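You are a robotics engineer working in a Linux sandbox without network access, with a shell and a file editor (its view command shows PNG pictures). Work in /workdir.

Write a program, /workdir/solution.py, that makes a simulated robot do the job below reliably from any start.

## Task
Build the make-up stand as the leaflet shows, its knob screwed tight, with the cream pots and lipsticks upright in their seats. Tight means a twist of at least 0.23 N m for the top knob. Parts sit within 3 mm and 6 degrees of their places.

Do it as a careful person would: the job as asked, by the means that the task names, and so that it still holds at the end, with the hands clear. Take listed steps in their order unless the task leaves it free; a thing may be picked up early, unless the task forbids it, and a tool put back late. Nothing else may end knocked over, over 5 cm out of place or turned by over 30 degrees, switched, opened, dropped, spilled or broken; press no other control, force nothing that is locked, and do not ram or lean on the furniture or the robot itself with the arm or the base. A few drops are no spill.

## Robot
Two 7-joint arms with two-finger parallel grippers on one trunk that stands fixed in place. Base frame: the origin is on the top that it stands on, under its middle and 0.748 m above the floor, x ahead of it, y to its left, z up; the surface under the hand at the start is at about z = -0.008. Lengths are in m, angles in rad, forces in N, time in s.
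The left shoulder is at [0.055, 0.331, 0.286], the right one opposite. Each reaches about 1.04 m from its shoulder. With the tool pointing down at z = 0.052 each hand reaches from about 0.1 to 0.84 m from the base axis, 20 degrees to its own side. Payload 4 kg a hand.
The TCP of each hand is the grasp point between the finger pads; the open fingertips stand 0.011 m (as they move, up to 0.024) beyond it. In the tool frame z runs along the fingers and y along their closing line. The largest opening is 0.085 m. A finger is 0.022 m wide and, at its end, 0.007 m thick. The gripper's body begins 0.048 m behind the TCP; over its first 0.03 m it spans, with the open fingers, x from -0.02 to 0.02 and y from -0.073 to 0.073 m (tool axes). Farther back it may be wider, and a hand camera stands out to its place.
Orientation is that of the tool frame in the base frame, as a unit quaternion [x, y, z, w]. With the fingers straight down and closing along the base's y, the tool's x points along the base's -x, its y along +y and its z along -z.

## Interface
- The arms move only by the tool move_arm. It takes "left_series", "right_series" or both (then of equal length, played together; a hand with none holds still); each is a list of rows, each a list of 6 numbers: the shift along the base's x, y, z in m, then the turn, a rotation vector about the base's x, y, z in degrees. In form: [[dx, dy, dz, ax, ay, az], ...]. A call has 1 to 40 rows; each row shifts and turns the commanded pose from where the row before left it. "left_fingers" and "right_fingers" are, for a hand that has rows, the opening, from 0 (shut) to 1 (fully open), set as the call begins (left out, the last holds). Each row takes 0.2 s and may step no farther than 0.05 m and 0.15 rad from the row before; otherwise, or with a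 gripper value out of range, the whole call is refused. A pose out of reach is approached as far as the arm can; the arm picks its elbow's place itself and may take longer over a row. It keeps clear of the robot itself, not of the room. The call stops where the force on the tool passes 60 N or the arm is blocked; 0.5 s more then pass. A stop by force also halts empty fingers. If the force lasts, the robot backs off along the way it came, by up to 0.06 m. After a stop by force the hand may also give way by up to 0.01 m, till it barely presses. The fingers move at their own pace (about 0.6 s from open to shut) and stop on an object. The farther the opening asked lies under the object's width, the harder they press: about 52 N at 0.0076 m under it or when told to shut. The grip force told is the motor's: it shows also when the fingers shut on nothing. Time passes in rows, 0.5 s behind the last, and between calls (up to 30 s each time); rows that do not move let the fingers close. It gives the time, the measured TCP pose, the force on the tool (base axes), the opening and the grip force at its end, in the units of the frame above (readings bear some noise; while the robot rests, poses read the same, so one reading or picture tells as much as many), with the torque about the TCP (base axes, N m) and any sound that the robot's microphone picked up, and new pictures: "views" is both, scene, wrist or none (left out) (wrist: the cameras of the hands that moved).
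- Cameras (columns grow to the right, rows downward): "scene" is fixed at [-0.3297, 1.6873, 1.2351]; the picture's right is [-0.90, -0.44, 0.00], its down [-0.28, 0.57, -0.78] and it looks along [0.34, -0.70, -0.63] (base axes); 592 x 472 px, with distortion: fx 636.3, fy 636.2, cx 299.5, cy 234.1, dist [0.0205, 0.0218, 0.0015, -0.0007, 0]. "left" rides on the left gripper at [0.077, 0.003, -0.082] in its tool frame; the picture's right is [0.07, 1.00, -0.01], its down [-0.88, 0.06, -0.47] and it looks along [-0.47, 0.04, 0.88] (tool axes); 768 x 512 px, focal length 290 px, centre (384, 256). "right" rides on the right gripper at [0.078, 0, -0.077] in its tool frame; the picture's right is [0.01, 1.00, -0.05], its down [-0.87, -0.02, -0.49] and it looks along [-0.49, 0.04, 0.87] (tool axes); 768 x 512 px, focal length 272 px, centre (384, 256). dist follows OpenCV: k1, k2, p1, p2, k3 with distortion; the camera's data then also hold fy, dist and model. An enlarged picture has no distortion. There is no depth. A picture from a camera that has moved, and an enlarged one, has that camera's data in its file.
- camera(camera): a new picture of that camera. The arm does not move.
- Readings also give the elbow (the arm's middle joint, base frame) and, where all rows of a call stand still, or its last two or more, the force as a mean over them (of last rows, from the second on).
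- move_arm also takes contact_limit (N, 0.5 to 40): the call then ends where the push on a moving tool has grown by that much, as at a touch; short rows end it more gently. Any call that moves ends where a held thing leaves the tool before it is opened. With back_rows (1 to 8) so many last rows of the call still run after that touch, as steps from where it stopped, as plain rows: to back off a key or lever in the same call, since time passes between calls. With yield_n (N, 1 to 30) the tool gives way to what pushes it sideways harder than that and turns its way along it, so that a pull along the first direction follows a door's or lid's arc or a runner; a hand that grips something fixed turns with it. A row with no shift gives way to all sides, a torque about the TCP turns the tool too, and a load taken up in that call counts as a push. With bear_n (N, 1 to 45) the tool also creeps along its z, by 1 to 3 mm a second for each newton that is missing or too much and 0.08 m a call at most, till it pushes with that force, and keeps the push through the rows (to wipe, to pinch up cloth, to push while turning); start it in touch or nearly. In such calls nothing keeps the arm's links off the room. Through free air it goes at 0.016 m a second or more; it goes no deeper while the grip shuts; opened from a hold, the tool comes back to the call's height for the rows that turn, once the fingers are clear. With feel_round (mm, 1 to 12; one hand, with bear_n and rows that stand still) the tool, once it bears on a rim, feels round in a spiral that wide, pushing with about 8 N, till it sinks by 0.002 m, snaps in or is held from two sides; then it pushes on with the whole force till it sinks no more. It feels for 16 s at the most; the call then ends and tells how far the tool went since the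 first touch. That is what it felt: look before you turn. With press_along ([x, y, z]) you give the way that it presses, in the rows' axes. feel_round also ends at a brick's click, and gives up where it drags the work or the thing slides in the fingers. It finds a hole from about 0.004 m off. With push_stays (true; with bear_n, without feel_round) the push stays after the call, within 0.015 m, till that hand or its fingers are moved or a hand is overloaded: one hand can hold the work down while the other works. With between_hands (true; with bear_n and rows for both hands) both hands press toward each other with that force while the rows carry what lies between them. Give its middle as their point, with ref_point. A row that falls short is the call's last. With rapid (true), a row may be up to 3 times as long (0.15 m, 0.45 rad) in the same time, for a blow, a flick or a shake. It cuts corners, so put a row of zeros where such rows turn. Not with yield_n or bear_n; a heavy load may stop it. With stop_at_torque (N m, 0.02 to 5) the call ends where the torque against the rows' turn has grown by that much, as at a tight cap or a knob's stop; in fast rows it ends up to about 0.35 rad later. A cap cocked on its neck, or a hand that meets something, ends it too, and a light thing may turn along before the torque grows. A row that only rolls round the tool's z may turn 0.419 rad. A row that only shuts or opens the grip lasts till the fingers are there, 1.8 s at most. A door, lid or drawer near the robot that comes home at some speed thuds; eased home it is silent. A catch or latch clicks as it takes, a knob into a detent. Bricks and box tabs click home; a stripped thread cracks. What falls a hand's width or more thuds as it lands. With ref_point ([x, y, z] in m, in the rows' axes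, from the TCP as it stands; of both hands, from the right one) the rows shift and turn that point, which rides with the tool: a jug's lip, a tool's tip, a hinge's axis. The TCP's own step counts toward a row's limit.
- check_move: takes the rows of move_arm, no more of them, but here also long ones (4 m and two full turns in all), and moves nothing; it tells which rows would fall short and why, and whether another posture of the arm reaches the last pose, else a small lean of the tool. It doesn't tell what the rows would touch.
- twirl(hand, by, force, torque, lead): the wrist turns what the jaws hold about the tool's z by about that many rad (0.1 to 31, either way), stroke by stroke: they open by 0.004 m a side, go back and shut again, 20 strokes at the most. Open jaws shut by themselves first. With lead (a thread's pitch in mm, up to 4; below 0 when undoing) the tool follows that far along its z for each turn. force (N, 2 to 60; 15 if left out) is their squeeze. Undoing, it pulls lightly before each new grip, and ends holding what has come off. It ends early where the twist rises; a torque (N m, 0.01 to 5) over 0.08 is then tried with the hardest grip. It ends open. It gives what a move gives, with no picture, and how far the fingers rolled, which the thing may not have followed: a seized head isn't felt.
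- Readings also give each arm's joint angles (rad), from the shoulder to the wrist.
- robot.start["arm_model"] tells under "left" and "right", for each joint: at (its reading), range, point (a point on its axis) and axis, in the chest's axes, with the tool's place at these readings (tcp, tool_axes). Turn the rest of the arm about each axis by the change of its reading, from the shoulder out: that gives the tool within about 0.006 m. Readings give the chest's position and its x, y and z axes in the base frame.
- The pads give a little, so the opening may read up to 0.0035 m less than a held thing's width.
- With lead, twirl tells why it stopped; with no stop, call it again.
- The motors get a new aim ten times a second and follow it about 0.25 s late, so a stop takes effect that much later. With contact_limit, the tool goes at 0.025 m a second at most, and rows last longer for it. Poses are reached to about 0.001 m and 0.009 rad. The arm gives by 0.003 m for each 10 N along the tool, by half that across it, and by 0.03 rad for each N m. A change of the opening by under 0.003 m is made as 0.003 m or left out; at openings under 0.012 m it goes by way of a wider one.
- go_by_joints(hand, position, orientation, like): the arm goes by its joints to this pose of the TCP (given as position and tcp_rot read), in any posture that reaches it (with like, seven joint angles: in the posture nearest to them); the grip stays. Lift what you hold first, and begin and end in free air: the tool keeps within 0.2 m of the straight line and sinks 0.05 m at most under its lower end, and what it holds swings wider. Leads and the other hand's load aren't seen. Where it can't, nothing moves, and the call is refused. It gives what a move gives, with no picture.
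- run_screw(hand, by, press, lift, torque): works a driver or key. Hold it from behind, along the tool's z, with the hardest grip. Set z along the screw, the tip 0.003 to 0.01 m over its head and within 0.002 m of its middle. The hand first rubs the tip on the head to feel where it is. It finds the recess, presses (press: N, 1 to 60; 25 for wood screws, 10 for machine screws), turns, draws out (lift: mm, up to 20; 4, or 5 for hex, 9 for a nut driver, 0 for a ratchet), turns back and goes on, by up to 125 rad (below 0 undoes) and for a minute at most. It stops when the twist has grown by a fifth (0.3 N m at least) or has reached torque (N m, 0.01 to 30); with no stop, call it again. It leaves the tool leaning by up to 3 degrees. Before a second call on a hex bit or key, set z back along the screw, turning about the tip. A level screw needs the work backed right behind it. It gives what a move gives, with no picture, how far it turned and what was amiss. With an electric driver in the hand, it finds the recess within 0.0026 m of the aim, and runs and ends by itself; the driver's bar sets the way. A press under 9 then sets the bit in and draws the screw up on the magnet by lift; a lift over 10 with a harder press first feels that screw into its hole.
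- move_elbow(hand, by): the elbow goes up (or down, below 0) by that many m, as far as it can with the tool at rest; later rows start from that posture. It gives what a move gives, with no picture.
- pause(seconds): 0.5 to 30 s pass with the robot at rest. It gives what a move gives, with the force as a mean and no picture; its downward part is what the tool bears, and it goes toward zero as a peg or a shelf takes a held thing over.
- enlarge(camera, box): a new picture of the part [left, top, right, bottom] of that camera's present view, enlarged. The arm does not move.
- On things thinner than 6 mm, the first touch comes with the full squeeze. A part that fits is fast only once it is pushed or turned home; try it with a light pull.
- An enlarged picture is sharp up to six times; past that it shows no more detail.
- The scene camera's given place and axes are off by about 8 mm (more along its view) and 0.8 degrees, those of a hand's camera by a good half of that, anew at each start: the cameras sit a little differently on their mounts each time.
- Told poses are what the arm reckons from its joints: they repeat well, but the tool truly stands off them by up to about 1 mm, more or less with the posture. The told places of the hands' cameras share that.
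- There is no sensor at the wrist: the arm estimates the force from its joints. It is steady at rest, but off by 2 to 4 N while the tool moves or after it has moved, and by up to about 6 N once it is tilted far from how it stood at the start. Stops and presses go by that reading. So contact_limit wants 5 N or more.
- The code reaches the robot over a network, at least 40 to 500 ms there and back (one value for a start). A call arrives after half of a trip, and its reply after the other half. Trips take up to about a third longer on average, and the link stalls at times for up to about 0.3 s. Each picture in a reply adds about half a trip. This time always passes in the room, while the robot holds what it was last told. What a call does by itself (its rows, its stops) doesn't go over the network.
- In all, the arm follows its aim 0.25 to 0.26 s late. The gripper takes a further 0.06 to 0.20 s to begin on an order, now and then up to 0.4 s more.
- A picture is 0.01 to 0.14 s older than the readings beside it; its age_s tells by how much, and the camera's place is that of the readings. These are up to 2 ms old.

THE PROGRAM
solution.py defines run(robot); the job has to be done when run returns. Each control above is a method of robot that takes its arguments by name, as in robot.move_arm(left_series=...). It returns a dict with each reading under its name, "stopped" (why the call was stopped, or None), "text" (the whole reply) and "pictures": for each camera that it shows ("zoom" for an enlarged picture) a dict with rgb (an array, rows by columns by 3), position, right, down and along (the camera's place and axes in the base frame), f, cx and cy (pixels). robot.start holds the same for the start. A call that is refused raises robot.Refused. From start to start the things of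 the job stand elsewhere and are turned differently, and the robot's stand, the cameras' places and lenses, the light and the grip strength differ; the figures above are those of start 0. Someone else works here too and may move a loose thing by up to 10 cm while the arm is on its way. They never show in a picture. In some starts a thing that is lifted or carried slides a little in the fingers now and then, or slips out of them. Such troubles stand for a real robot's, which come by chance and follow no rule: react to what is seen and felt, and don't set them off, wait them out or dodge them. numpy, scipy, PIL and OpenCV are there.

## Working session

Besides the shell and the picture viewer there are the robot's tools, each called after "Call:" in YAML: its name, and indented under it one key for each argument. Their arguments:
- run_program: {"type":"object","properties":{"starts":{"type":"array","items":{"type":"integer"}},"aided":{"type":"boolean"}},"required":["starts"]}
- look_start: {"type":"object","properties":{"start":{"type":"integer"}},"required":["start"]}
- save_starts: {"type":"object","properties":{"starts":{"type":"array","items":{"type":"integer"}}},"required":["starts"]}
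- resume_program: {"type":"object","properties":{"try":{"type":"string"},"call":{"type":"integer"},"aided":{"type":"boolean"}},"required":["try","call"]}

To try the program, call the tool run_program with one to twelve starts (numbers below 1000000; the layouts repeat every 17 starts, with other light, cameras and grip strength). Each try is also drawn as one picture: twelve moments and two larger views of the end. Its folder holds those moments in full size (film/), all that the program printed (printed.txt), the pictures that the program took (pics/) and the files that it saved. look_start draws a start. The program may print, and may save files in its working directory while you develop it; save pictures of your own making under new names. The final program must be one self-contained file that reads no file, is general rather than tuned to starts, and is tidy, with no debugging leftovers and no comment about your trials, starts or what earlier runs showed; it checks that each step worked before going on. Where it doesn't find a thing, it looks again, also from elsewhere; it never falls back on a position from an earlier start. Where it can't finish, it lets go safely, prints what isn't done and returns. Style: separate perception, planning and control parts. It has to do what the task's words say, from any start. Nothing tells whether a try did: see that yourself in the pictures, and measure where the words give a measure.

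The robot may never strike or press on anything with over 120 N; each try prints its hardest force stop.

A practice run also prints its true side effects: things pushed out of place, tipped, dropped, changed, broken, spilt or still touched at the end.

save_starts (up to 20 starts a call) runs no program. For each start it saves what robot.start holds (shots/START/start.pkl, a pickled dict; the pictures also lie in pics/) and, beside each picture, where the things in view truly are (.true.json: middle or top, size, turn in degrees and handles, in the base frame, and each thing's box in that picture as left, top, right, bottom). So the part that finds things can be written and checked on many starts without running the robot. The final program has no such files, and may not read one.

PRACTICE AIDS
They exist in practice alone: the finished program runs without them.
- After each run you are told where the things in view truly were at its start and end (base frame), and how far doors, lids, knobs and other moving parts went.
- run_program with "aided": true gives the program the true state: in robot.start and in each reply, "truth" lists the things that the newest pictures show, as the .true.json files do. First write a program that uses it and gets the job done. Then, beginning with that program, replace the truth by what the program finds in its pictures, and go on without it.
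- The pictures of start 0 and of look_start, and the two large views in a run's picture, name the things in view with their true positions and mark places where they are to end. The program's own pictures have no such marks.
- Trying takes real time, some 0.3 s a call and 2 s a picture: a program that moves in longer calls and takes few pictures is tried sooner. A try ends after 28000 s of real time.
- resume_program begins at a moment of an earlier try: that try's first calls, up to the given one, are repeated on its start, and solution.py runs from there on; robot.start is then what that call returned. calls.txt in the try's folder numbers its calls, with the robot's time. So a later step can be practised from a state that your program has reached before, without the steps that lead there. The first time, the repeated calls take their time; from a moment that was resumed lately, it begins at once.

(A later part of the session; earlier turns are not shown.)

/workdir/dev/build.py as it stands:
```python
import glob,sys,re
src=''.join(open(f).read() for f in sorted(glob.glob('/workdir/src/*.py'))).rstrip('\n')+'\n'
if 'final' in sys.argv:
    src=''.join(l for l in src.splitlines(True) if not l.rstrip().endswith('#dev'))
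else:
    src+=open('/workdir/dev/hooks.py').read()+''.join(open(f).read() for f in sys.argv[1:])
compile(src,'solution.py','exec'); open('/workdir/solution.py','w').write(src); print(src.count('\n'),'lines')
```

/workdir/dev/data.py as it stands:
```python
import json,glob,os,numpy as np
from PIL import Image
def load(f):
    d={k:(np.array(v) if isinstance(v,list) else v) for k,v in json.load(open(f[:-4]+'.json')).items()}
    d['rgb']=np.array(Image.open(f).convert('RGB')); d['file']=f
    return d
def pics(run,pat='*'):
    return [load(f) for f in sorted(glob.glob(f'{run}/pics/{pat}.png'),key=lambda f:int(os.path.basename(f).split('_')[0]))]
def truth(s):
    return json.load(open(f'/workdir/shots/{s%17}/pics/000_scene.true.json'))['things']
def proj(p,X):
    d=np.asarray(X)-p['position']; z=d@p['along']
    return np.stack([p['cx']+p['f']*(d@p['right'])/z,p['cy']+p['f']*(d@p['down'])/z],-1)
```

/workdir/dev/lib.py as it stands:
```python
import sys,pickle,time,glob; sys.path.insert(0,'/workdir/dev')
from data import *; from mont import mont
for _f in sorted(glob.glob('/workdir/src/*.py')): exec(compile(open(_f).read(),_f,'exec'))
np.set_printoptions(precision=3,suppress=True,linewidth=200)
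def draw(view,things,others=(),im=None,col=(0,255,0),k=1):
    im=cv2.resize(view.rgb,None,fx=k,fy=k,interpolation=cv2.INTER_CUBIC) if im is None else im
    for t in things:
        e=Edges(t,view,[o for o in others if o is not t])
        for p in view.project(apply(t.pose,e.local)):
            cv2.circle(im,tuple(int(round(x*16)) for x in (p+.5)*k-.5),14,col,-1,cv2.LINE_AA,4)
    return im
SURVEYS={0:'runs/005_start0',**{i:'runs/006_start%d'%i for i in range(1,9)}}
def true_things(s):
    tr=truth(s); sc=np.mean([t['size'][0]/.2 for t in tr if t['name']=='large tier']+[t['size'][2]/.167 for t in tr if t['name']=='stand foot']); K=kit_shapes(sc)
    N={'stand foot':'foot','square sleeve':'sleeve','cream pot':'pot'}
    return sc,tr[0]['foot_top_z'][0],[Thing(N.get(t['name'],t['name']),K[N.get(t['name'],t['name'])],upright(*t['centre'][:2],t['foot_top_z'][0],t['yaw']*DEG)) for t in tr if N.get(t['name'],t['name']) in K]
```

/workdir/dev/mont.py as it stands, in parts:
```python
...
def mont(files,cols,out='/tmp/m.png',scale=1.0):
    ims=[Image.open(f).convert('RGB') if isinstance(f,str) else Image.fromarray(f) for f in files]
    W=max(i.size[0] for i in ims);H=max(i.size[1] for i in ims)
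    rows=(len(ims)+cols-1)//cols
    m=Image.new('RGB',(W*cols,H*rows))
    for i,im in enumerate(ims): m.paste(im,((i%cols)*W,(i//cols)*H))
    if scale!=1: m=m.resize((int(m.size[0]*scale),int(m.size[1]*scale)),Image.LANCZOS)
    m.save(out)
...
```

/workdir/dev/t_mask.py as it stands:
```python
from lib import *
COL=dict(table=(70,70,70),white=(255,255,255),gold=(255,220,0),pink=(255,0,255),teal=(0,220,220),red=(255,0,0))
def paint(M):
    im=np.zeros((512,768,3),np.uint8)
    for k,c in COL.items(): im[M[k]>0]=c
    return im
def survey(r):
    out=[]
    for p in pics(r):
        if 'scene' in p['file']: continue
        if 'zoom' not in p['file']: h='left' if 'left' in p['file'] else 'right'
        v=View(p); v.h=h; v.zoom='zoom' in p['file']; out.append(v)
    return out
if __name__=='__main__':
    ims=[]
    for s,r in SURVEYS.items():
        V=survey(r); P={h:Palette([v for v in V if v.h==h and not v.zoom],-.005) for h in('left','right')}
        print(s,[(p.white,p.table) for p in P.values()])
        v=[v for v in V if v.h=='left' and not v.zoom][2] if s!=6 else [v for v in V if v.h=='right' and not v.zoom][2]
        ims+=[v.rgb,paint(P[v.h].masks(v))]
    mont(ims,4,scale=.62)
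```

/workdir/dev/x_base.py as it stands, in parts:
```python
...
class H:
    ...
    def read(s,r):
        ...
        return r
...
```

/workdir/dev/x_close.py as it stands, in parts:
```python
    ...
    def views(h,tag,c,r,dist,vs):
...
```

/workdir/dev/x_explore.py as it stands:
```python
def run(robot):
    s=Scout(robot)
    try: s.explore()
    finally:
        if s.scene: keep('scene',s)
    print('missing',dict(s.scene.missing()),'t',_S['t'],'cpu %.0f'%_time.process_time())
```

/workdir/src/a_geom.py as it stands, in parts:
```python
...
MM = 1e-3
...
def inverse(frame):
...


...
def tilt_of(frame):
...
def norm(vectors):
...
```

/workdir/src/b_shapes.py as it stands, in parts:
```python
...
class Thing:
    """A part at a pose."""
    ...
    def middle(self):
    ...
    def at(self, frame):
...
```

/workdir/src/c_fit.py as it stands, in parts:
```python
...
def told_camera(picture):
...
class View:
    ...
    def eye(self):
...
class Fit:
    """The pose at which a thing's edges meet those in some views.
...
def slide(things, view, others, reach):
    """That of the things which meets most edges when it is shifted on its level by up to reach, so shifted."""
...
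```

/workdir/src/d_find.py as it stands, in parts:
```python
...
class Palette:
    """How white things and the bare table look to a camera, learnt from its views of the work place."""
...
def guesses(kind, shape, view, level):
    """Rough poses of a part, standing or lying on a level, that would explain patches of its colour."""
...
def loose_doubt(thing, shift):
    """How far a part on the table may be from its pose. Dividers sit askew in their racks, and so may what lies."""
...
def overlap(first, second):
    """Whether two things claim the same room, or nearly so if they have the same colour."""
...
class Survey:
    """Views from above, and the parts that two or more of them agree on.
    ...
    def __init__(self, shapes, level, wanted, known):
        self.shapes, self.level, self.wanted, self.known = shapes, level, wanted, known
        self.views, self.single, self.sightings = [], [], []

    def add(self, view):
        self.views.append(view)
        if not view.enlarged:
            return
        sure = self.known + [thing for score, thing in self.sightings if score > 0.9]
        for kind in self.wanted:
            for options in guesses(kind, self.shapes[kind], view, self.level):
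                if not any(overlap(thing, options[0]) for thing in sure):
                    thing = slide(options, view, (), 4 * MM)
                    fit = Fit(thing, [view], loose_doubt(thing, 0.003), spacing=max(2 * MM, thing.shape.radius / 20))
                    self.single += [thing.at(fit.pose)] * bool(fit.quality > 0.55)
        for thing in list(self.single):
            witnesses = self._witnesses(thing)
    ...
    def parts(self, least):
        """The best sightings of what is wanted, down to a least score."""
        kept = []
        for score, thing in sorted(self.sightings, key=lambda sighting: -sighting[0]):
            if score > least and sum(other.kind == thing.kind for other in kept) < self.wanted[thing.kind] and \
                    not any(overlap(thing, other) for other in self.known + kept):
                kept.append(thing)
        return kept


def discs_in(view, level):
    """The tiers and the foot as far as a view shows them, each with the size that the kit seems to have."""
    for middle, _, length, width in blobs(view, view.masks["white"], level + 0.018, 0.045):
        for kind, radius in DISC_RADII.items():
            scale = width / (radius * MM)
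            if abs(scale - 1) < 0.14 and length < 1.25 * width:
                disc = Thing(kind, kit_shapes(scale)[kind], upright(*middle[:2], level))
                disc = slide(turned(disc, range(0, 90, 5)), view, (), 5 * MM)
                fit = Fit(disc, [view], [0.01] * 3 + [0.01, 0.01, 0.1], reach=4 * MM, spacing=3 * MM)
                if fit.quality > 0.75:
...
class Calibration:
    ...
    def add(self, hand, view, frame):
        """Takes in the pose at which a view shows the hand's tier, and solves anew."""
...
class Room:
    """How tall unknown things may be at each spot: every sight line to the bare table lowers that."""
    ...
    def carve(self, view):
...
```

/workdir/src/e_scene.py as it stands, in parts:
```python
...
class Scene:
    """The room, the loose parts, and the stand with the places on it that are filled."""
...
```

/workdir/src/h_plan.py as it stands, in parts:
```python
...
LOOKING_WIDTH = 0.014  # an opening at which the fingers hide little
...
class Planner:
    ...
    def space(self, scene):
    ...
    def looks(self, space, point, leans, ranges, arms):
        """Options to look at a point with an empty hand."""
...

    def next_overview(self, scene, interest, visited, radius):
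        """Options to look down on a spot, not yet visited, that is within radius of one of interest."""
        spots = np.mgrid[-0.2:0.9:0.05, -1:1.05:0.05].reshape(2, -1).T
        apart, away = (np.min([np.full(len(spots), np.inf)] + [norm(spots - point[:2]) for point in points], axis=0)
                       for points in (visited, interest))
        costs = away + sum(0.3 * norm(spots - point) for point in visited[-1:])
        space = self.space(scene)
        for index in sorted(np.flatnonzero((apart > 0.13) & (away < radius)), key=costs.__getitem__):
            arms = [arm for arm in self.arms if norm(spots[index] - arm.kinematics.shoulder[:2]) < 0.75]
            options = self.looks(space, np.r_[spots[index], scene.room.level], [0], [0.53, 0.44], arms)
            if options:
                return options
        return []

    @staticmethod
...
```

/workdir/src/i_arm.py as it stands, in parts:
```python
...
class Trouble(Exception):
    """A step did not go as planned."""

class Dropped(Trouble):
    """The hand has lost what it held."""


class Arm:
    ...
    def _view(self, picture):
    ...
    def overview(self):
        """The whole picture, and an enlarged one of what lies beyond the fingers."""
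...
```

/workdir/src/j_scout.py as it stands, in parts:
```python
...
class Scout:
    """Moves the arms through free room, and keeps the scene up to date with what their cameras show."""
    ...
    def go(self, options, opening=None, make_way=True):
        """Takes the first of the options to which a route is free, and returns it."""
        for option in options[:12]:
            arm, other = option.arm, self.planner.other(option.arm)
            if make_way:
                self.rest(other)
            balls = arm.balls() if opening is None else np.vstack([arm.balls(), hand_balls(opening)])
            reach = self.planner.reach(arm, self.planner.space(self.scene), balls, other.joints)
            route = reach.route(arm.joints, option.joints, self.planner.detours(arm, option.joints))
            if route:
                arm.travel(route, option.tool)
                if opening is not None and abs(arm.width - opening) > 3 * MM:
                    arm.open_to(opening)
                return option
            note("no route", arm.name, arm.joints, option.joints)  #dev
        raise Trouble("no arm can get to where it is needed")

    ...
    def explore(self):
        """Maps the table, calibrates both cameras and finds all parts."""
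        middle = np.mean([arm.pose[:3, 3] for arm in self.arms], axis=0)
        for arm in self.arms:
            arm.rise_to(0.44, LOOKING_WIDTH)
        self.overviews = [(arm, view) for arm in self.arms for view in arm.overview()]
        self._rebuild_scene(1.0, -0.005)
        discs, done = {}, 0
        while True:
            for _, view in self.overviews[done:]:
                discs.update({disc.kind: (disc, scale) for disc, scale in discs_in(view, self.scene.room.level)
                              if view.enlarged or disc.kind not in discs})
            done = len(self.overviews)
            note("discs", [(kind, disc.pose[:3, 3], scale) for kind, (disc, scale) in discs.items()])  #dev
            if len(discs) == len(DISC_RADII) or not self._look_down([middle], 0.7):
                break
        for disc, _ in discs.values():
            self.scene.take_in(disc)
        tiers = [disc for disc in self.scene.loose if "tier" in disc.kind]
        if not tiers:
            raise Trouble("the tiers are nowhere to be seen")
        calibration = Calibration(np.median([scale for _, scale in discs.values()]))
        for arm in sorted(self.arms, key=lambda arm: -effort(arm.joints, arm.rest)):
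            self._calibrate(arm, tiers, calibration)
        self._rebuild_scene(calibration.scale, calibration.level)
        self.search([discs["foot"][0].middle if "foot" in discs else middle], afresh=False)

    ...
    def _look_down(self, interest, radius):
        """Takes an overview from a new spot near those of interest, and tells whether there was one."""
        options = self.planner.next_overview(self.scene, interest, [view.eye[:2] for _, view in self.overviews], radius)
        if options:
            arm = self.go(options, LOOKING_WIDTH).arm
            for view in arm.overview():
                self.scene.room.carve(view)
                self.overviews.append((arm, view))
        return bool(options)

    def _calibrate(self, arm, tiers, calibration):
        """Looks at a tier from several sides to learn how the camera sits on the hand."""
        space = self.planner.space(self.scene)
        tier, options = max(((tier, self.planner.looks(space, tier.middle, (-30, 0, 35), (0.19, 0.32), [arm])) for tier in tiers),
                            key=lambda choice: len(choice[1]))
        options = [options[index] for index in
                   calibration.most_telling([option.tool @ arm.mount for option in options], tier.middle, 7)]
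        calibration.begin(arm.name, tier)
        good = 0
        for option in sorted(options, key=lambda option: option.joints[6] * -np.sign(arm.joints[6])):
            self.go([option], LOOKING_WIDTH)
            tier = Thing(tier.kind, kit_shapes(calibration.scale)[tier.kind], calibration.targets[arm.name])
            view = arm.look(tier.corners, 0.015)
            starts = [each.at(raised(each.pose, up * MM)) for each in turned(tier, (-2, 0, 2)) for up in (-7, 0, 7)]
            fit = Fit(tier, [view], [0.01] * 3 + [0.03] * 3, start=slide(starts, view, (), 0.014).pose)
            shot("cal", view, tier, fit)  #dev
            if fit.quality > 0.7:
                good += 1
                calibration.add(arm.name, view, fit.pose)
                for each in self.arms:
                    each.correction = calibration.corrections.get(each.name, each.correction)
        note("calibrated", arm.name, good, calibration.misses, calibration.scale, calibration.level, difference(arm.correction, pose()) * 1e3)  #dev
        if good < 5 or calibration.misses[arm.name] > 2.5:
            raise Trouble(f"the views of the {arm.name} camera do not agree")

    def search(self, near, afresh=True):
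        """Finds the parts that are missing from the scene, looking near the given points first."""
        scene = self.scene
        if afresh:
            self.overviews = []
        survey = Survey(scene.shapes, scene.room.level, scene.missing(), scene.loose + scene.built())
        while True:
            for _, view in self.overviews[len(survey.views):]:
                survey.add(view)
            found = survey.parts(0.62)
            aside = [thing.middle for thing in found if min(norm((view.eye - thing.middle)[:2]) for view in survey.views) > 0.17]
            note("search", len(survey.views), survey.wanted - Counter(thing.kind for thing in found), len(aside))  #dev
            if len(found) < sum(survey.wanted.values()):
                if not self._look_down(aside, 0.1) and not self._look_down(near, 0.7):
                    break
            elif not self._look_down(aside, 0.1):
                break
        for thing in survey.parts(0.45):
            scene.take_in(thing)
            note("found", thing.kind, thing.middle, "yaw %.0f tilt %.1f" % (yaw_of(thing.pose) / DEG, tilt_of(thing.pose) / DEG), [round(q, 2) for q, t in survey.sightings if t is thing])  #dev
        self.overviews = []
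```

```bash
cd /workdir; wc -l src/*; grep -v '    \. ' runs/020_start12/log.txt | cut -c1-220 | head -70
```

```text
  121 src/a_geom.py
  268 src/b_shapes.py
  192 src/c_fit.py
  285 src/d_find.py
   74 src/e_scene.py
   77 src/f_kin.py
  165 src/g_space.py
  263 src/h_plan.py
  155 src/i_arm.py
  150 src/j_scout.py
 1750 total
   2.6   1.7 discs [('large tier', array([0.521, 0.287, 0.004]), np.float32(1.038035)), ('small tier', array([ 0.453, -0.288,  0.004]), np.float32(1.0306047))]
  11.0   2.2 discs [('large tier', array([0.521, 0.287, 0.004]), np.float32(1.038035)), ('small tier', array([ 0.453, -0.288,  0.004]), np.float32(1.0306047))]
  14.8   2.6 discs [('large tier', array([0.521, 0.287, 0.004]), np.float32(1.038035)), ('small tier', array([ 0.453, -0.288,  0.004]), np.float32(1.0306047))]
  18.6   3.3 discs [('large tier', array([0.522, 0.291, 0.006]), np.float32(1.0259303)), ('small tier', array([ 0.453, -0.288,  0.004]), np.float32(1.0306047))]
  22.4   4.2 discs [('large tier', array([0.522, 0.291, 0.006]), np.float32(1.0259303)), ('small tier', array([ 0.453, -0.288,  0.004]), np.float32(1.0306047)), ('foot', array([ 0.235, -0.008,  0.008]), np.float32(1.0186
  30.3   5.1 FIT 001 cal small tier q 0.95 w 0.94 n 1345 [-1.3 -1.2 -4.9  0.  -0.1 -0. ]
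  34.9   5.9 FIT 002 cal small tier q 0.98 w 0.94 n 1316 [-2.2  1.4  2.8 -0.   0.1 -0. ]
  37.7   6.7 FIT 003 cal small tier q 0.97 w 0.95 n 1330 [ 1.2 -0.8 -1.5 -0.  -0.  -0. ]
  45.3   7.5 FIT 004 cal small tier q 0.91 w 0.87 n 1349 [ 4.   7.5  0.2  0.1 -0.   0. ]
  48.2   8.3 FIT 005 cal small tier q 0.93 w 0.84 n 1353 [ 0.1  0.  -0.1  0.  -0.1 -0. ]
  56.5   9.1 FIT 006 cal small tier q 0.96 w 0.90 n 1349 [ 0.2  0.5 -0.3 -0.1 -0.1  0.1]
  61.8   9.9 FIT 007 cal small tier q 0.96 w 0.91 n 1352 [ 0.4  0.2  0.2 -0.  -0.1  0. ]
  61.8  10.0 calibrated right 7 {'right': np.float64(0.3966329804702284)} 1.0476258014432525 -0.0005108501581858907 [ 3.595  1.847 -5.144  1.229  1.297  0.767]
  75.8  11.0 FIT 008 cal large tier q 0.95 w 0.92 n 1976 [ 7.1 -1.3 -6.  -0.  -0.3  0. ]
  81.4  12.0 FIT 009 cal large tier q 0.97 w 0.96 n 1968 [-1.  -0.  -2.8  0.1 -0.1 -0. ]
  84.3  12.9 FIT 010 cal large tier q 0.95 w 0.92 n 1733 [ 0.1  1.3 -0.4  0.1 -0.   0. ]
  91.7  13.8 FIT 011 cal large tier q 0.95 w 0.92 n 1710 [ 1.1  0.2 -0.1 -0.   0.  -0. ]
  94.5  14.7 FIT 012 cal large tier q 0.96 w 0.92 n 1972 [-0.   0.4 -0.3 -0.   0.  -0. ]
  98.2  15.6 FIT 013 cal large tier q 0.94 w 0.91 n 1597 [ 0.   0.2 -0.   0.  -0.1  0. ]
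 102.2  16.6 FIT 014 cal large tier q 0.95 w 0.91 n 1968 [ 0.1  0.1 -0.1  0.1 -0.1 -0. ]
 102.2  16.8 calibrated left 7 {'right': np.float64(0.3966329804702284), 'left': np.float64(0.389108326983614)} 1.0481163169373873 -0.0003823863226470526 [2.358 3.721 0.001 2.598 3.359 0.994]
 102.2  25.3 search 12 Counter({'pot': 1, 'lipstick': 1}) 3
 118.5  26.4 search 14 Counter({'pot': 1}) 2
 131.8  27.1 search 16 Counter({'pot': 1}) 1
 138.7  28.0 search 18 Counter({'pot': 1}) 0
 144.1  28.7 search 20 Counter({'pot': 1}) 0
 147.7  29.4 search 22 Counter({'pot': 1}) 0
 150.5  30.0 search 24 Counter({'pot': 1}) 0
 153.3  30.6 search 26 Counter({'pot': 1}) 0
 169.3  31.1 search 28 Counter({'pot': 1}) 0
 186.7  31.9 search 30 Counter({'pot': 1}) 0
 206.7  33.0 search 32 Counter({'pot': 1}) 0
 212.0  33.7 search 34 Counter({'pot': 1}) 0
 218.1  34.3 search 36 Counter({'pot': 1}) 0
 230.9  34.8 no route right [-0.809 -0.079  0.217  1.456  0.019  1.762 -0.02 ] [ 2.567  0.04   0.002  1.707  0.177  1.387 -1.549]
```

```bash
cd /workdir && cat > dev/replay.py <<'E'
from t_mask import *
def note(*a): 
    if VERB: print(*a)
VERB=True
def trace(*a): pass
class FakeRobot:
    def __init__(s,n): s.start=pickle.load(open('/workdir/shots/%d/start.pkl'%(n%17),'rb'))
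def load_scout(run,name='scene'):
    d=pickle.load(open(f'{run}/{name}.pkl','rb')); s=Scout(FakeRobot(int(run.split('start')[1])))
    room=Room(d['level'],s.free); room.tops,room.border=d['tops'],d['border']; sc=s.scene=Scene(room,d['scale'])
    sc.loose=[Thing(k,sc.shapes[k],p) for k,p in d['loose']]; sc.racks=[Thing('rack',sc.shapes['rack'],p) for p in d['racks']]
    sc.filled=[sc.places[i] for i in d['filled']]; sc.stand=d['stand']
    for a in s.arms:
        vars(a).update(d['arms'][a.name]); p=Palette.__new__(Palette); vars(p).update(a.palette); a.palette=p
    return s
def overviews(run,s,first=0,last=9999):
    fs=[f for f in sorted(glob.glob(run+'/pics/*.png'),key=lambda f:int(os.path.basename(f).split('_')[0])) if first<int(os.path.basename(f).split('_')[0])<last]; out=[]
    for f,g in zip(fs,fs[1:]):
        if 'zoom' not in f and 'scene' not in f and 'zoom' in g:
            a=s.arms['right' in f]; p,z=load(f),load(g)
            if abs(z['f']/p['f']-768/436)>.02: continue
            a.pose=told_camera(p)@inverse(a.mount); a.width=.014
            for x in (p,z): v=a._view(x); v.file=x['file']; out.append(v)
    return out
def plot(s,things=None):
    sp=s.planner.space(s.scene); H=sp.maps[...,0]*1e-4-s.scene.room.level
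    return cv2.applyColorMap(np.uint8(np.sqrt(np.clip(H/.4,0,1))*255),cv2.COLORMAP_TURBO)[::-1,::-1,::-1][70:680,80:1000].copy()
if __name__=='__main__':
    run=sys.argv[1]; s=load_scout(run); V=overviews(run,s); kind=sys.argv[2]
    S=Survey(s.scene.shapes,s.scene.room.level,Counter({kind:9}),[])
    for v in V: S.add(v)
    for q,t in sorted(S.sightings,key=lambda x:tuple(x[1].middle.round(2))): print('%.2f'%q,t.middle,round(tilt_of(t.pose),1))
    print('single',[t.middle for t in S.single])
    mont([x for v in V[1::2][:6] for x in (v.rgb,paint(v.masks))],4,scale=.55)
E
python dev/replay.py runs/020_start12 pot
```

```text
Traceback (most recent call last):
  File "/workdir/dev/replay.py", line 29, in <module>
    run=sys.argv[1]; s=load_scout(run); V=overviews(run,s); kind=sys.argv[2]
                       ~~~~~~~~~~^^^^^
  File "/workdir/dev/replay.py", line 9, in load_scout
    d=pickle.load(open(f'{run}/{name}.pkl','rb')); s=Scout(FakeRobot(int(run.split('start')[1])))
                                                     ~~~~~^^^^^^^^^^^^^^^^^^^^^^^^^^^^^^^^^^^^^^^
  File "/workdir/src/j_scout.py", line 9, in __init__
    self.arms = [Arm(robot, "left"), Arm(robot, "right")]
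                 ~~~^^^^^^^^^^^^^^^
  File "/workdir/src/i_arm.py", line 24, in __init__
    self._read(start)
    ~~~~~~~~~~^^^^^^^
  File "/workdir/src/i_arm.py", line 37, in _read
    trace(self, reply)  #dev
    ^^^^^
NameError: name 'trace' is not defined. Did you mean: 'Place'? Or did you forget to import 'trace'?
```

View /tmp/m.png

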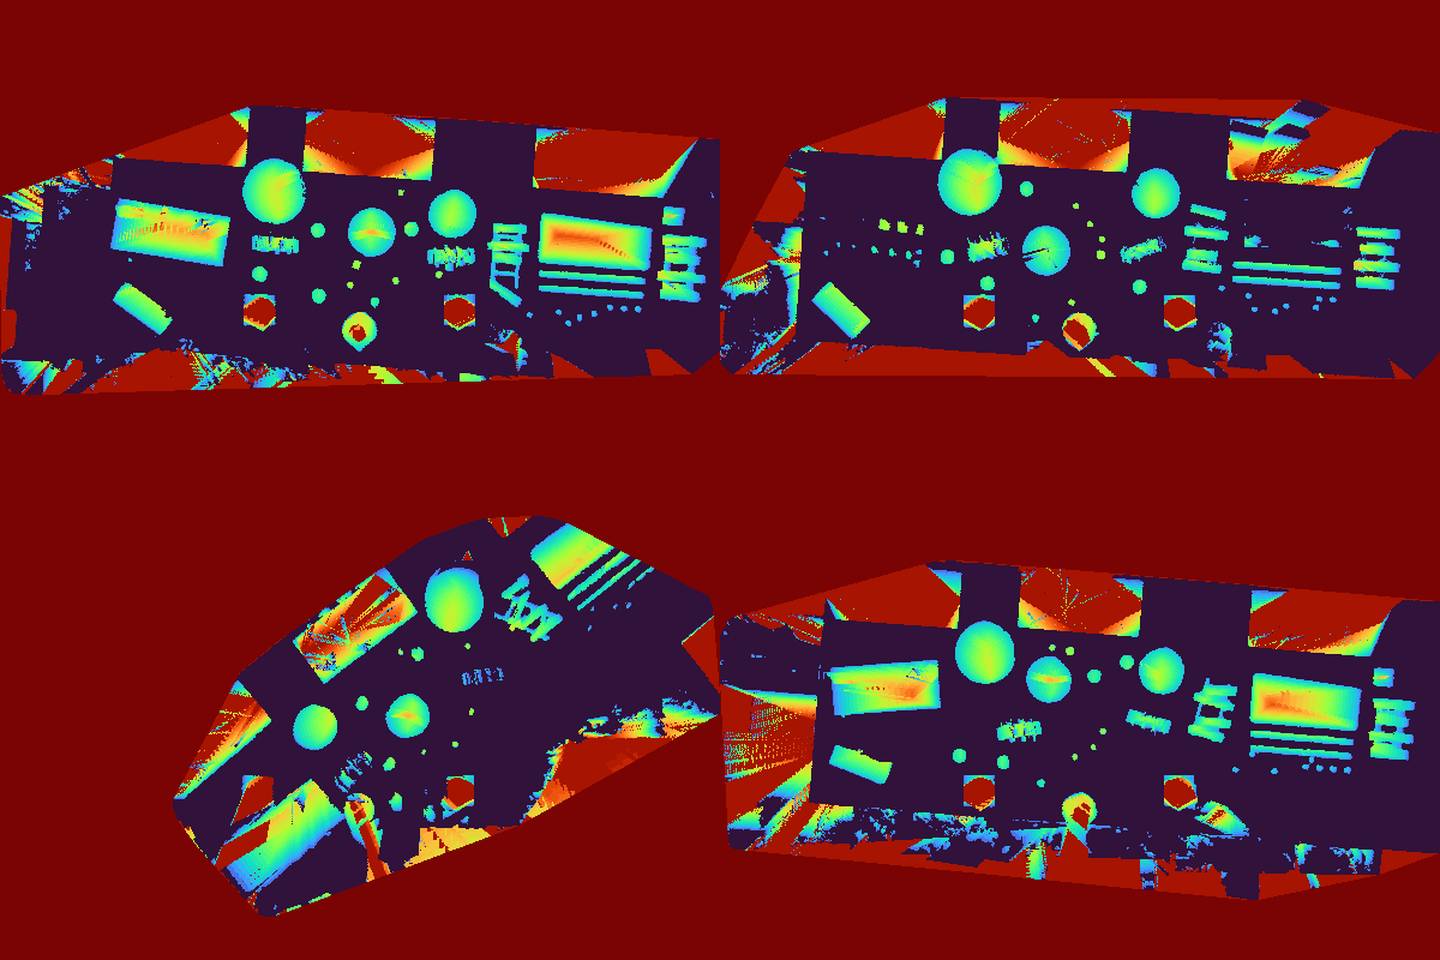

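```bash
cd /workdir && cat >> dev/lib.py <<'E'
VERB=[True]
def note(*a):
    if VERB[0]: print(*a)
def trace(*a): pass
E
sed -i '2,5d' dev/replay.py && python dev/replay.py runs/020_start12 pot | awk '{printf "%s ; ", $0}'; python - <<'E'
import sys; sys.path.insert(0,'/workdir/dev')
from replay import *
run='/workdir/runs/020_start12'; s=load_scout(run); print([v.eye[:2].round(2).tolist() for v in overviews(run,s)[::2]])
E
```

```text
0.34 [0.108 0.141 0.021] 1.5 ; 0.76 [0.128 0.13  0.019] 0.0 ; 0.77 [0.128 0.131 0.019] 0.0 ; 0.69 [0.128 0.13  0.021] 0.0 ; 0.81 [0.129 0.13  0.021] 0.0 ; 0.85 [0.129 0.13  0.021] 0.0 ; 0.87 [0.129 0.13  0.02 ] 0.0 ; 0.83 [0.129 0.13  0.021] 0.0 ; 0.84 [0.129 0.13  0.021] 0.0 ; 0.84 [0.129 0.13  0.021] 0.0 ; 0.79 [ 0.478 -0.123  0.021] 0.0 ; 0.77 [ 0.478 -0.123  0.021] 0.0 ; 0.84 [ 0.478 -0.122  0.02 ] 0.0 ; 0.81 [ 0.478 -0.122  0.02 ] 0.0 ; 0.61 [0.497 0.021 0.021] 0.0 ; 0.64 [0.497 0.021 0.021] 0.0 ; 0.77 [0.497 0.021 0.021] 0.0 ; 0.89 [0.497 0.021 0.02 ] 0.0 ; 0.92 [0.497 0.021 0.021] 0.0 ; single [] ; [[0.33, 0.23], [0.35, -0.15], [0.4, 0.05], [0.5, -0.05], [0.55, 0.1], [0.25, 0.05], [0.15, -0.2], [0.45, -0.3], [0.5, 0.3], [0.15, -0.05], [0.1, 0.1], [0.0, 0.0], [0.0, -0.15], [0.25, -0.3], [0.05, -0.3], [0.15, 0.25], [-0.0, 0.2], [-0.1, 0.1]]
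```

```bash
cd /workdir && python - <<'E'
s=open('src/d_find.py').read()
s=s.replace('''        self.views, self.single, self.sightings = [], [], []

    def add(self, view):
        self.views.append(view)
        if not view.enlarged:
            return
        sure = self.known + [thing for score, thing in self.sightings if score > 0.9]
        for kind in self.wanted:
            for options in guesses(kind, self.shapes[kind], view, self.level):
                if not any(overlap(thing, options[0]) for thing in sure):
                    thing = slide(options, view, (), 4 * MM)
                    fit = Fit(thing, [view], loose_doubt(thing, 0.003), spacing=max(2 * MM, thing.shape.radius / 20))
                    self.single += [thing.at(fit.pose)] * bool(fit.quality > 0.55)
''','''        self.views, self.hints, self.single, self.sightings = [], [], [], []

    def add(self, view):
        """Takes hints from a view. If it is enlarged, they are fitted to it, and then to the other views."""
        self.views.append(view)
        sure = self.known + [thing for score, thing in self.sightings if score > 0.88]
        for kind in self.wanted:
            for options in guesses(kind, self.shapes[kind], view, self.level):
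                self.hints.append(options[0])
                if view.enlarged and not any(overlap(thing, options[0]) for thing in sure):
                    thing = slide(options, view, (), 4 * MM)
                    fit = Fit(thing, [view], loose_doubt(thing, 0.003), spacing=max(2 * MM, thing.shape.radius / 20))
                    if fit.quality > 0.55:
                        self.single.append(thing.at(fit.pose))
''')
s=s.replace('''                kept.append(thing)
        return kept

''','''                kept.append(thing)
        return kept

    def open_questions(self):
        """Where parts have been seen only from aside, where hints of those that lack lie, and how many these are."""
        found = self.parts(0.62)
        lacking = self.wanted - Counter(thing.kind for thing in found)
        aside = [thing.middle for thing in found if min(norm((view.eye - thing.middle)[:2]) for view in self.views) > 0.17]
        hints = [hint.middle for hint in self.hints if hint.kind in lacking and
                 not any(overlap(hint, thing) for thing in self.known + found)]
        return aside, hints, lacking

''')
open('src/d_find.py','w').write(s)
s=open('src/j_scout.py').read()
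i,j=s.index('            found = survey.parts(0.62)'),s.index('        for thing in survey.parts(0.45)')
s=s[:i]+'''            aside, hints, lacking = survey.open_questions()
            hints = [hint for hint in hints if norm(np.array(near) - hint).min() < 0.6]
            note("search", len(survey.views), dict(lacking), len(aside), len(hints))  #dev
            if not (self._look_down(aside, 0.1) or self._look_down(hints, 0.1) or (lacking and self._look_down(near, 0.65))):
                break
'''+s[j:]
i,j=s.index('        options = self.planner.next_overview'),s.index('    def _calibrate')
s=s[:i]+'''        for options in self.planner.overviews(self.scene, interest, [view.eye[:2] for _, view in self.overviews], radius):
            try:
                arm = self.go(options[:3], LOOKING_WIDTH).arm
            except NoRoute:
                continue
            for view in arm.overview():
                self.scene.room.carve(view)
                self.overviews.append((arm, view))
            return True
        return False

'''+s[j:]
s=s.replace('raise Trouble("no arm can get','raise NoRoute("no arm can get')
s=s.replace('self.search([discs["foot"][0].middle if "foot" in discs else middle], afresh=False)','self.search([middle], afresh=False)')
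open('src/j_scout.py','w').write(s)
s=open('src/i_arm.py').read()
s=s.replace('''class Dropped(''','''class NoRoute(Trouble):
    """No way is free for an arm."""


class Dropped(''')
open('src/i_arm.py','w').write(s)
s=open('src/h_plan.py').read()
s=s.replace('''    def next_overview(self, scene, interest, visited, radius):
        """Options to look down on a spot, not yet visited, that is within radius of one of interest."""
        spots = np.mgrid[-0.2:''','''    def overviews(self, scene, interest, visited, radius):
        """For each spot not yet visited that is within radius of one of interest, the options to look down on it."""
        spots = np.mgrid[0:''')
s=s.replace('''            options = self.looks(space, np.r_[spots[index], scene.room.level], [0], [0.53, 0.44], arms)
            if options:
                return options
        return []
''','''            yield self.looks(space, np.r_[spots[index], scene.room.level], [0], [0.53, 0.44], arms)
''')
open('src/h_plan.py','w').write(s)
E
python dev/build.py dev/x_explore.py
```

```text
1789 lines
```

Call:
run_program:
  starts: [0,1,6,7,8,13]
  aided: true

```text
start 0: the program ran to its end; ended at 200 s after 86 calls; force stops 0; side effects: none; picture: runs/021_start0/film.png
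truly, at the start (base frame, m): stand foot middle [0.258, 0.445, 0.075], turned 0.0 degrees; large tier middle [0.441, 0.755, 0.007], turned -90.0 degrees; small tier middle [0.427, 0.136, 0.007], turned -77.0 degrees; square sleeve middle [0.501, 0.382, 0.029], turned -155.0 degrees; long divider middle [0.217, 0.785, 0.018], turned 39.0 degrees; long divider middle [0.239, 0.757, 0.018], turned 39.0 degrees; long divider middle [0.262, 0.729, 0.018], turned 39.0 degrees; long divider middle [0.285, 0.701, 0.018], turned 39.0 degrees; short divider middle [0.214, 0.273, 0.014], turned 28.0 degrees; short divider middle [0.231, 0.241, 0.014], turned 28.0 degrees; short divider middle [0.247, 0.209, 0.014], turned 28.0 degrees; short divider middle [0.264, 0.177, 0.014], turned 28.0 degrees; cream pot middle [0.193, 0.078, 0.011], turned -130.0 degrees; lipstick middle [0.129, 0.453, 0.028], turned 154.0 degrees; cream pot middle [0.101, 0.532, 0.011], turned 108.0 degrees; lipstick middle [0.129, 0.273, 0.028], turned -145.0 degrees
truly, at the end (base frame, m): stand foot middle [0.258, 0.445, 0.075], turned 0.0 degrees; large tier middle [0.441, 0.755, 0.007], turned -90.0 degrees; small tier middle [0.427, 0.136, 0.007], turned -77.0 degrees; square sleeve middle [0.501, 0.382, 0.029], turned -155.0 degrees; long divider middle [0.217, 0.785, 0.018], turned 39.0 degrees; long divider middle [0.239, 0.757, 0.018], turned 39.0 degrees; long divider middle [0.262, 0.729, 0.018], turned 39.0 degrees; long divider middle [0.285, 0.701, 0.018], turned 39.0 degrees; short divider middle [0.214, 0.273, 0.014], turned 28.0 degrees; short divider middle [0.231, 0.241, 0.014], turned 28.0 degrees; short divider middle [0.247, 0.209, 0.014], turned 28.0 degrees; short divider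 middle [0.264, 0.177, 0.014], turned 28.0 degrees; cream pot middle [0.193, 0.078, 0.011], turned -130.0 degrees; lipstick middle [0.129, 0.453, 0.028], turned 154.0 degrees; cream pot middle [0.101, 0.532, 0.011], turned 108.0 degrees; lipstick middle [0.129, 0.273, 0.028], turned -145.0 degrees
missing {} t 198.6 cpu 26

start 1: the program ran to its end; ended at 128 s after 60 calls; force stops 0; side effects: none; picture: runs/021_start1/film.png
truly, at the start (base frame, m): stand foot middle [0.324, -0.04, 0.089], turned 172.0 degrees; large tier middle [0.457, 0.283, 0.015], turned -98.0 degrees; small tier middle [0.384, -0.31, 0.015], turned -88.0 degrees; square sleeve middle [0.214, 0.009, 0.039], turned 72.0 degrees; long divider middle [0.28, 0.222, 0.027], turned -4.0 degrees; long divider middle [0.286, 0.299, 0.027], turned -4.0 degrees; long divider middle [0.244, -0.286, 0.027], turned -178.0 degrees; long divider middle [0.241, -0.324, 0.027], turned 1.0 degrees; short divider middle [0.243, -0.248, 0.023], turned 1.0 degrees; short divider middle [0.283, 0.26, 0.023], turned 175.0 degrees; short divider middle [0.288, 0.337, 0.023], turned -5.0 degrees; short divider middle [0.245, -0.363, 0.023], turned 1.0 degrees; cream pot middle [0.329, 0.139, 0.02], turned -175.0 degrees; lipstick middle [0.455, -0.141, 0.038], turned 8.0 degrees; cream pot middle [0.111, 0.136, 0.02], turned -75.0 degrees; lipstick middle [0.163, -0.12, 0.038], turned 126.0 degrees
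truly, at the end (base frame, m): stand foot middle [0.324, -0.04, 0.089], turned 172.0 degrees; large tier middle [0.457, 0.283, 0.015], turned -98.0 degrees; small tier middle [0.384, -0.31, 0.015], turned -88.0 degrees; square sleeve middle [0.214, 0.009, 0.039], turned 72.0 degrees; long divider middle [0.28, 0.222, 0.027], turned -4.0 degrees; long divider middle [0.286, 0.299, 0.027], turned -4.0 degrees; long divider middle [0.244, -0.286, 0.027], turned -178.0 degrees; long divider middle [0.241, -0.324, 0.027], turned 1.0 degrees; short divider middle [0.243, -0.248, 0.023], turned 1.0 degrees; short divider middle [0.283, 0.26, 0.023], turned 175.0 degrees; short divider middle [0.288, 0.337, 0.023], turned -5.0 degrees; short divider middle [0.245, -0.363, 0.023], turned 1.0 degrees; cream pot middle [0.329, 0.139, 0.02], turned -175.0 degrees; lipstick middle [0.455, -0.141, 0.038], turned 8.0 degrees; cream pot middle [0.111, 0.136, 0.02], turned -75.0 degrees; lipstick middle [0.163, -0.12, 0.038], turned 126.0 degrees
missing {} t 127.4 cpu 22

start 6: the program crashed; ended at 99 s after 44 calls; force stops 0; side effects: none; picture: runs/021_start6/film.png
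truly, at the start (base frame, m): stand foot middle [0.313, -0.161, 0.077], turned 120.0 degrees; large tier middle [0.69, -0.314, 0.009], turned -52.0 degrees; small tier middle [0.278, 0.145, 0.009], turned -128.0 degrees; square sleeve middle [0.327, -0.37, 0.031], turned 80.0 degrees; long divider middle [0.097, 0.058, 0.02], turned 46.0 degrees; long divider middle [0.124, 0.034, 0.02], turned 48.0 degrees; long divider middle [0.153, 0.014, 0.02], turned 47.0 degrees; long divider middle [0.431, -0.355, 0.02], turned 9.0 degrees; short divider middle [0.171, -0.02, 0.016], turned 47.0 degrees; short divider middle [0.441, -0.389, 0.016], turned 8.0 degrees; short divider middle [0.446, -0.425, 0.016], turned 8.0 degrees; short divider middle [0.448, -0.461, 0.016], turned 10.0 degrees; cream pot middle [0.517, -0.194, 0.013], turned -176.0 degrees; lipstick middle [0.194, -0.21, 0.03], turned 110.0 degrees; cream pot middle [0.356, -0.009, 0.013], turned 158.0 degrees; lipstick middle [0.526, -0.133, 0.03], turned -29.0 degrees
truly, at the end (base frame, m): stand foot middle [0.313, -0.161, 0.077], turned 120.0 degrees; large tier middle [0.69, -0.314, 0.009], turned -52.0 degrees; small tier middle [0.278, 0.145, 0.009], turned -128.0 degrees; square sleeve middle [0.327, -0.37, 0.031], turned 80.0 degrees; long divider middle [0.097, 0.058, 0.02], turned 46.0 degrees; long divider middle [0.124, 0.034, 0.02], turned 48.0 degrees; long divider middle [0.153, 0.014, 0.02], turned 47.0 degrees; long divider middle [0.431, -0.355, 0.02], turned 9.0 degrees; short divider middle [0.171, -0.02, 0.016], turned 47.0 degrees; short divider middle [0.441, -0.389, 0.016], turned 8.0 degrees; short divider middle [0.446, -0.425, 0.016], turned 8.0 degrees; short divider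 middle [0.448, -0.461, 0.016], turned 10.0 degrees; cream pot middle [0.517, -0.194, 0.013], turned -176.0 degrees; lipstick middle [0.194, -0.21, 0.03], turned 110.0 degrees; cream pot middle [0.356, -0.009, 0.013], turned 158.0 degrees; lipstick middle [0.526, -0.133, 0.03], turned -29.0 degrees
Traceback (most recent call last):
  File "solution.py", line 1786, in run
    try: s.explore()
         ~~~~~~~~~^^
  File "solution.py", line 1681, in explore
    self._calibrate(arm, tiers, calibration)
    ~~~~~~~~~~~~~~~^^^^^^^^^^^^^^^^^^^^^^^^^
  File "solution.py", line 1740, in _calibrate
    raise Trouble(f"the views of the {arm.name} camera do not agree")
<run_path>.Trouble: the views of the left camera do not agree

start 7: the program ran to its end; ended at 145 s after 73 calls; force stops 0; side effects: none; picture: runs/021_start7/film.png
truly, at the start (base frame, m): stand foot middle [0.433, 0.1, 0.079], turned -73.0 degrees; large tier middle [0.52, 0.312, 0.01], turned -108.0 degrees; small tier middle [0.46, -0.275, 0.01], turned -100.0 degrees; square sleeve middle [0.527, 0.031, 0.033], turned -161.0 degrees; long divider middle [0.254, 0.254, 0.021], turned 9.0 degrees; long divider middle [0.269, 0.22, 0.021], turned 10.0 degrees; long divider middle [0.265, 0.183, 0.021], turned 9.0 degrees; long divider middle [0.27, 0.147, 0.021], turned 9.0 degrees; short divider middle [0.308, -0.179, 0.017], turned -16.0 degrees; short divider middle [0.298, -0.214, 0.017], turned -16.0 degrees; short divider middle [0.281, -0.247, 0.017], turned -14.0 degrees; short divider middle [0.279, -0.284, 0.017], turned -16.0 degrees; cream pot middle [0.444, -0.05, 0.014], turned 159.0 degrees; lipstick middle [0.26, -0.078, 0.031], turned 60.0 degrees; cream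 pot middle [0.49, -0.157, 0.014], turned -57.0 degrees; lipstick middle [0.209, -0.047, 0.031], turned -112.0 degrees
truly, at the end (base frame, m): stand foot middle [0.433, 0.1, 0.079], turned -73.0 degrees; large tier middle [0.52, 0.312, 0.01], turned -108.0 degrees; small tier middle [0.46, -0.275, 0.01], turned -100.0 degrees; square sleeve middle [0.527, 0.031, 0.033], turned -161.0 degrees; long divider middle [0.254, 0.254, 0.021], turned 9.0 degrees; long divider middle [0.269, 0.22, 0.021], turned 10.0 degrees; long divider middle [0.265, 0.183, 0.021], turned 9.0 degrees; long divider middle [0.27, 0.147, 0.021], turned 9.0 degrees; short divider middle [0.308, -0.179, 0.017], turned -16.0 degrees; short divider middle [0.298, -0.214, 0.017], turned -16.0 degrees; short divider middle [0.281, -0.247, 0.017], turned -14.0 degrees; short divider middle [0.279, -0.284, 0.017], turned -16.0 degrees; cream pot middle [0.444, -0.05, 0.014], turned 159.0 degrees; lipstick middle [0.26, -0.078, 0.031], turned 60.0 degrees; cream pot middle [0.49, -0.157, 0.014], turned -57.0 degrees; lipstick middle [0.209, -0.047, 0.031], turned -112.0 degrees
missing {} t 145.1 cpu 26

start 8: the program ran to its end; ended at 179 s after 97 calls; force stops 0; side effects: none; picture: runs/021_start8/film.png
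truly, at the start (base frame, m): stand foot middle [0.412, 0.388, 0.073], turned 119.0 degrees; large tier middle [0.527, 0.75, 0.008], turned -86.0 degrees; small tier middle [0.454, 0.146, 0.008], turned -120.0 degrees; square sleeve middle [0.358, 0.521, 0.029], turned 101.0 degrees; long divider middle [0.279, 0.837, 0.018], turned 33.0 degrees; long divider middle [0.297, 0.808, 0.018], turned 33.0 degrees; long divider middle [0.316, 0.78, 0.018], turned 33.0 degrees; long divider middle [0.334, 0.751, 0.018], turned 33.0 degrees; short divider middle [0.175, 0.226, 0.014], turned 27.0 degrees; short divider middle [0.19, 0.196, 0.014], turned 27.0 degrees; short divider middle [0.206, 0.165, 0.014], turned 27.0 degrees; short divider middle [0.221, 0.135, 0.014], turned 27.0 degrees; cream pot middle [0.183, 0.527, 0.012], turned -38.0 degrees; lipstick middle [0.154, 0.409, 0.028], turned 19.0 degrees; cream pot middle [0.261, 0.322, 0.012], turned -106.0 degrees; lipstick middle [0.21, 0.477, 0.028], turned -4.0 degrees
truly, at the end (base frame, m): stand foot middle [0.412, 0.388, 0.073], turned 119.0 degrees; large tier middle [0.527, 0.75, 0.008], turned -86.0 degrees; small tier middle [0.392, 0.2, 0.008], turned -120.0 degrees; square sleeve middle [0.358, 0.521, 0.029], turned 101.0 degrees; long divider middle [0.279, 0.837, 0.018], turned 33.0 degrees; long divider middle [0.297, 0.808, 0.018], turned 33.0 degrees; long divider middle [0.316, 0.78, 0.018], turned 33.0 degrees; long divider middle [0.334, 0.751, 0.018], turned 33.0 degrees; short divider middle [0.175, 0.226, 0.014], turned 27.0 degrees; short divider middle [0.19, 0.196, 0.014], turned 27.0 degrees; short divider middle [0.206, 0.165, 0.014], turned 27.0 degrees; short divider middle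 [0.221, 0.135, 0.014], turned 27.0 degrees; cream pot middle [0.183, 0.527, 0.012], turned -38.0 degrees; lipstick middle [0.154, 0.409, 0.028], turned 19.0 degrees; cream pot middle [0.261, 0.322, 0.012], turned -106.0 degrees; lipstick middle [0.21, 0.477, 0.028], turned -4.0 degrees
missing {} t 179.2 cpu 30

start 13: the program ran to its end; ended at 291 s after 163 calls; force stops 0; side effects: none; picture: runs/021_start13/film.png
truly, at the start (base frame, m): stand foot middle [0.358, -0.029, 0.082], turned 15.0 degrees; large tier middle [0.456, 0.356, 0.009], turned -83.0 degrees; small tier middle [0.387, -0.25, 0.009], turned -74.0 degrees; square sleeve middle [0.501, -0.096, 0.033], turned 119.0 degrees; long divider middle [0.211, 0.426, 0.02], turned -5.0 degrees; long divider middle [0.207, 0.388, 0.02], turned -5.0 degrees; long divider middle [0.204, 0.349, 0.02], turned -5.0 degrees; long divider middle [0.201, 0.311, 0.02], turned -5.0 degrees; short divider middle [0.211, -0.116, 0.016], turned 6.0 degrees; short divider middle [0.215, -0.154, 0.016], turned 6.0 degrees; short divider middle [0.216, -0.194, 0.016], turned 6.0 degrees; short divider middle [0.223, -0.231, 0.016], turned 6.0 degrees; cream pot middle [0.321, 0.175, 0.013], turned 58.0 degrees; lipstick middle [0.201, 0.023, 0.031], turned -28.0 degrees; cream pot middle [0.218, 0.231, 0.013], turned 106.0 degrees; lipstick middle [0.212, 0.065, 0.031], turned -76.0 degrees
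truly, at the end (base frame, m): stand foot middle [0.358, -0.029, 0.082], turned 15.0 degrees; large tier middle [0.456, 0.356, 0.009], turned -83.0 degrees; small tier middle [0.387, -0.25, 0.009], turned -74.0 degrees; square sleeve middle [0.501, -0.096, 0.033], turned 119.0 degrees; long divider middle [0.211, 0.426, 0.02], turned -5.0 degrees; long divider middle [0.207, 0.388, 0.02], turned -5.0 degrees; long divider middle [0.204, 0.349, 0.02], turned -5.0 degrees; long divider middle [0.201, 0.311, 0.02], turned -5.0 degrees; short divider middle [0.211, -0.116, 0.016], turned 6.0 degrees; short divider middle [0.215, -0.154, 0.016], turned 6.0 degrees; short divider middle [0.216, -0.194, 0.016], turned 6.0 degrees; short divider middle [0.223, -0.231, 0.016], turned 6.0 degrees; cream pot middle [0.321, 0.175, 0.013], turned 58.0 degrees; lipstick middle [0.201, 0.023, 0.031], turned -28.0 degrees; cream pot middle [0.218, 0.231, 0.013], turned 106.0 degrees; lipstick middle [0.212, 0.065, 0.031], turned -76.0 degrees
missing {'foot': 1, 'small tier': 1, 'knob': 1} t 290.5 cpu 46
```

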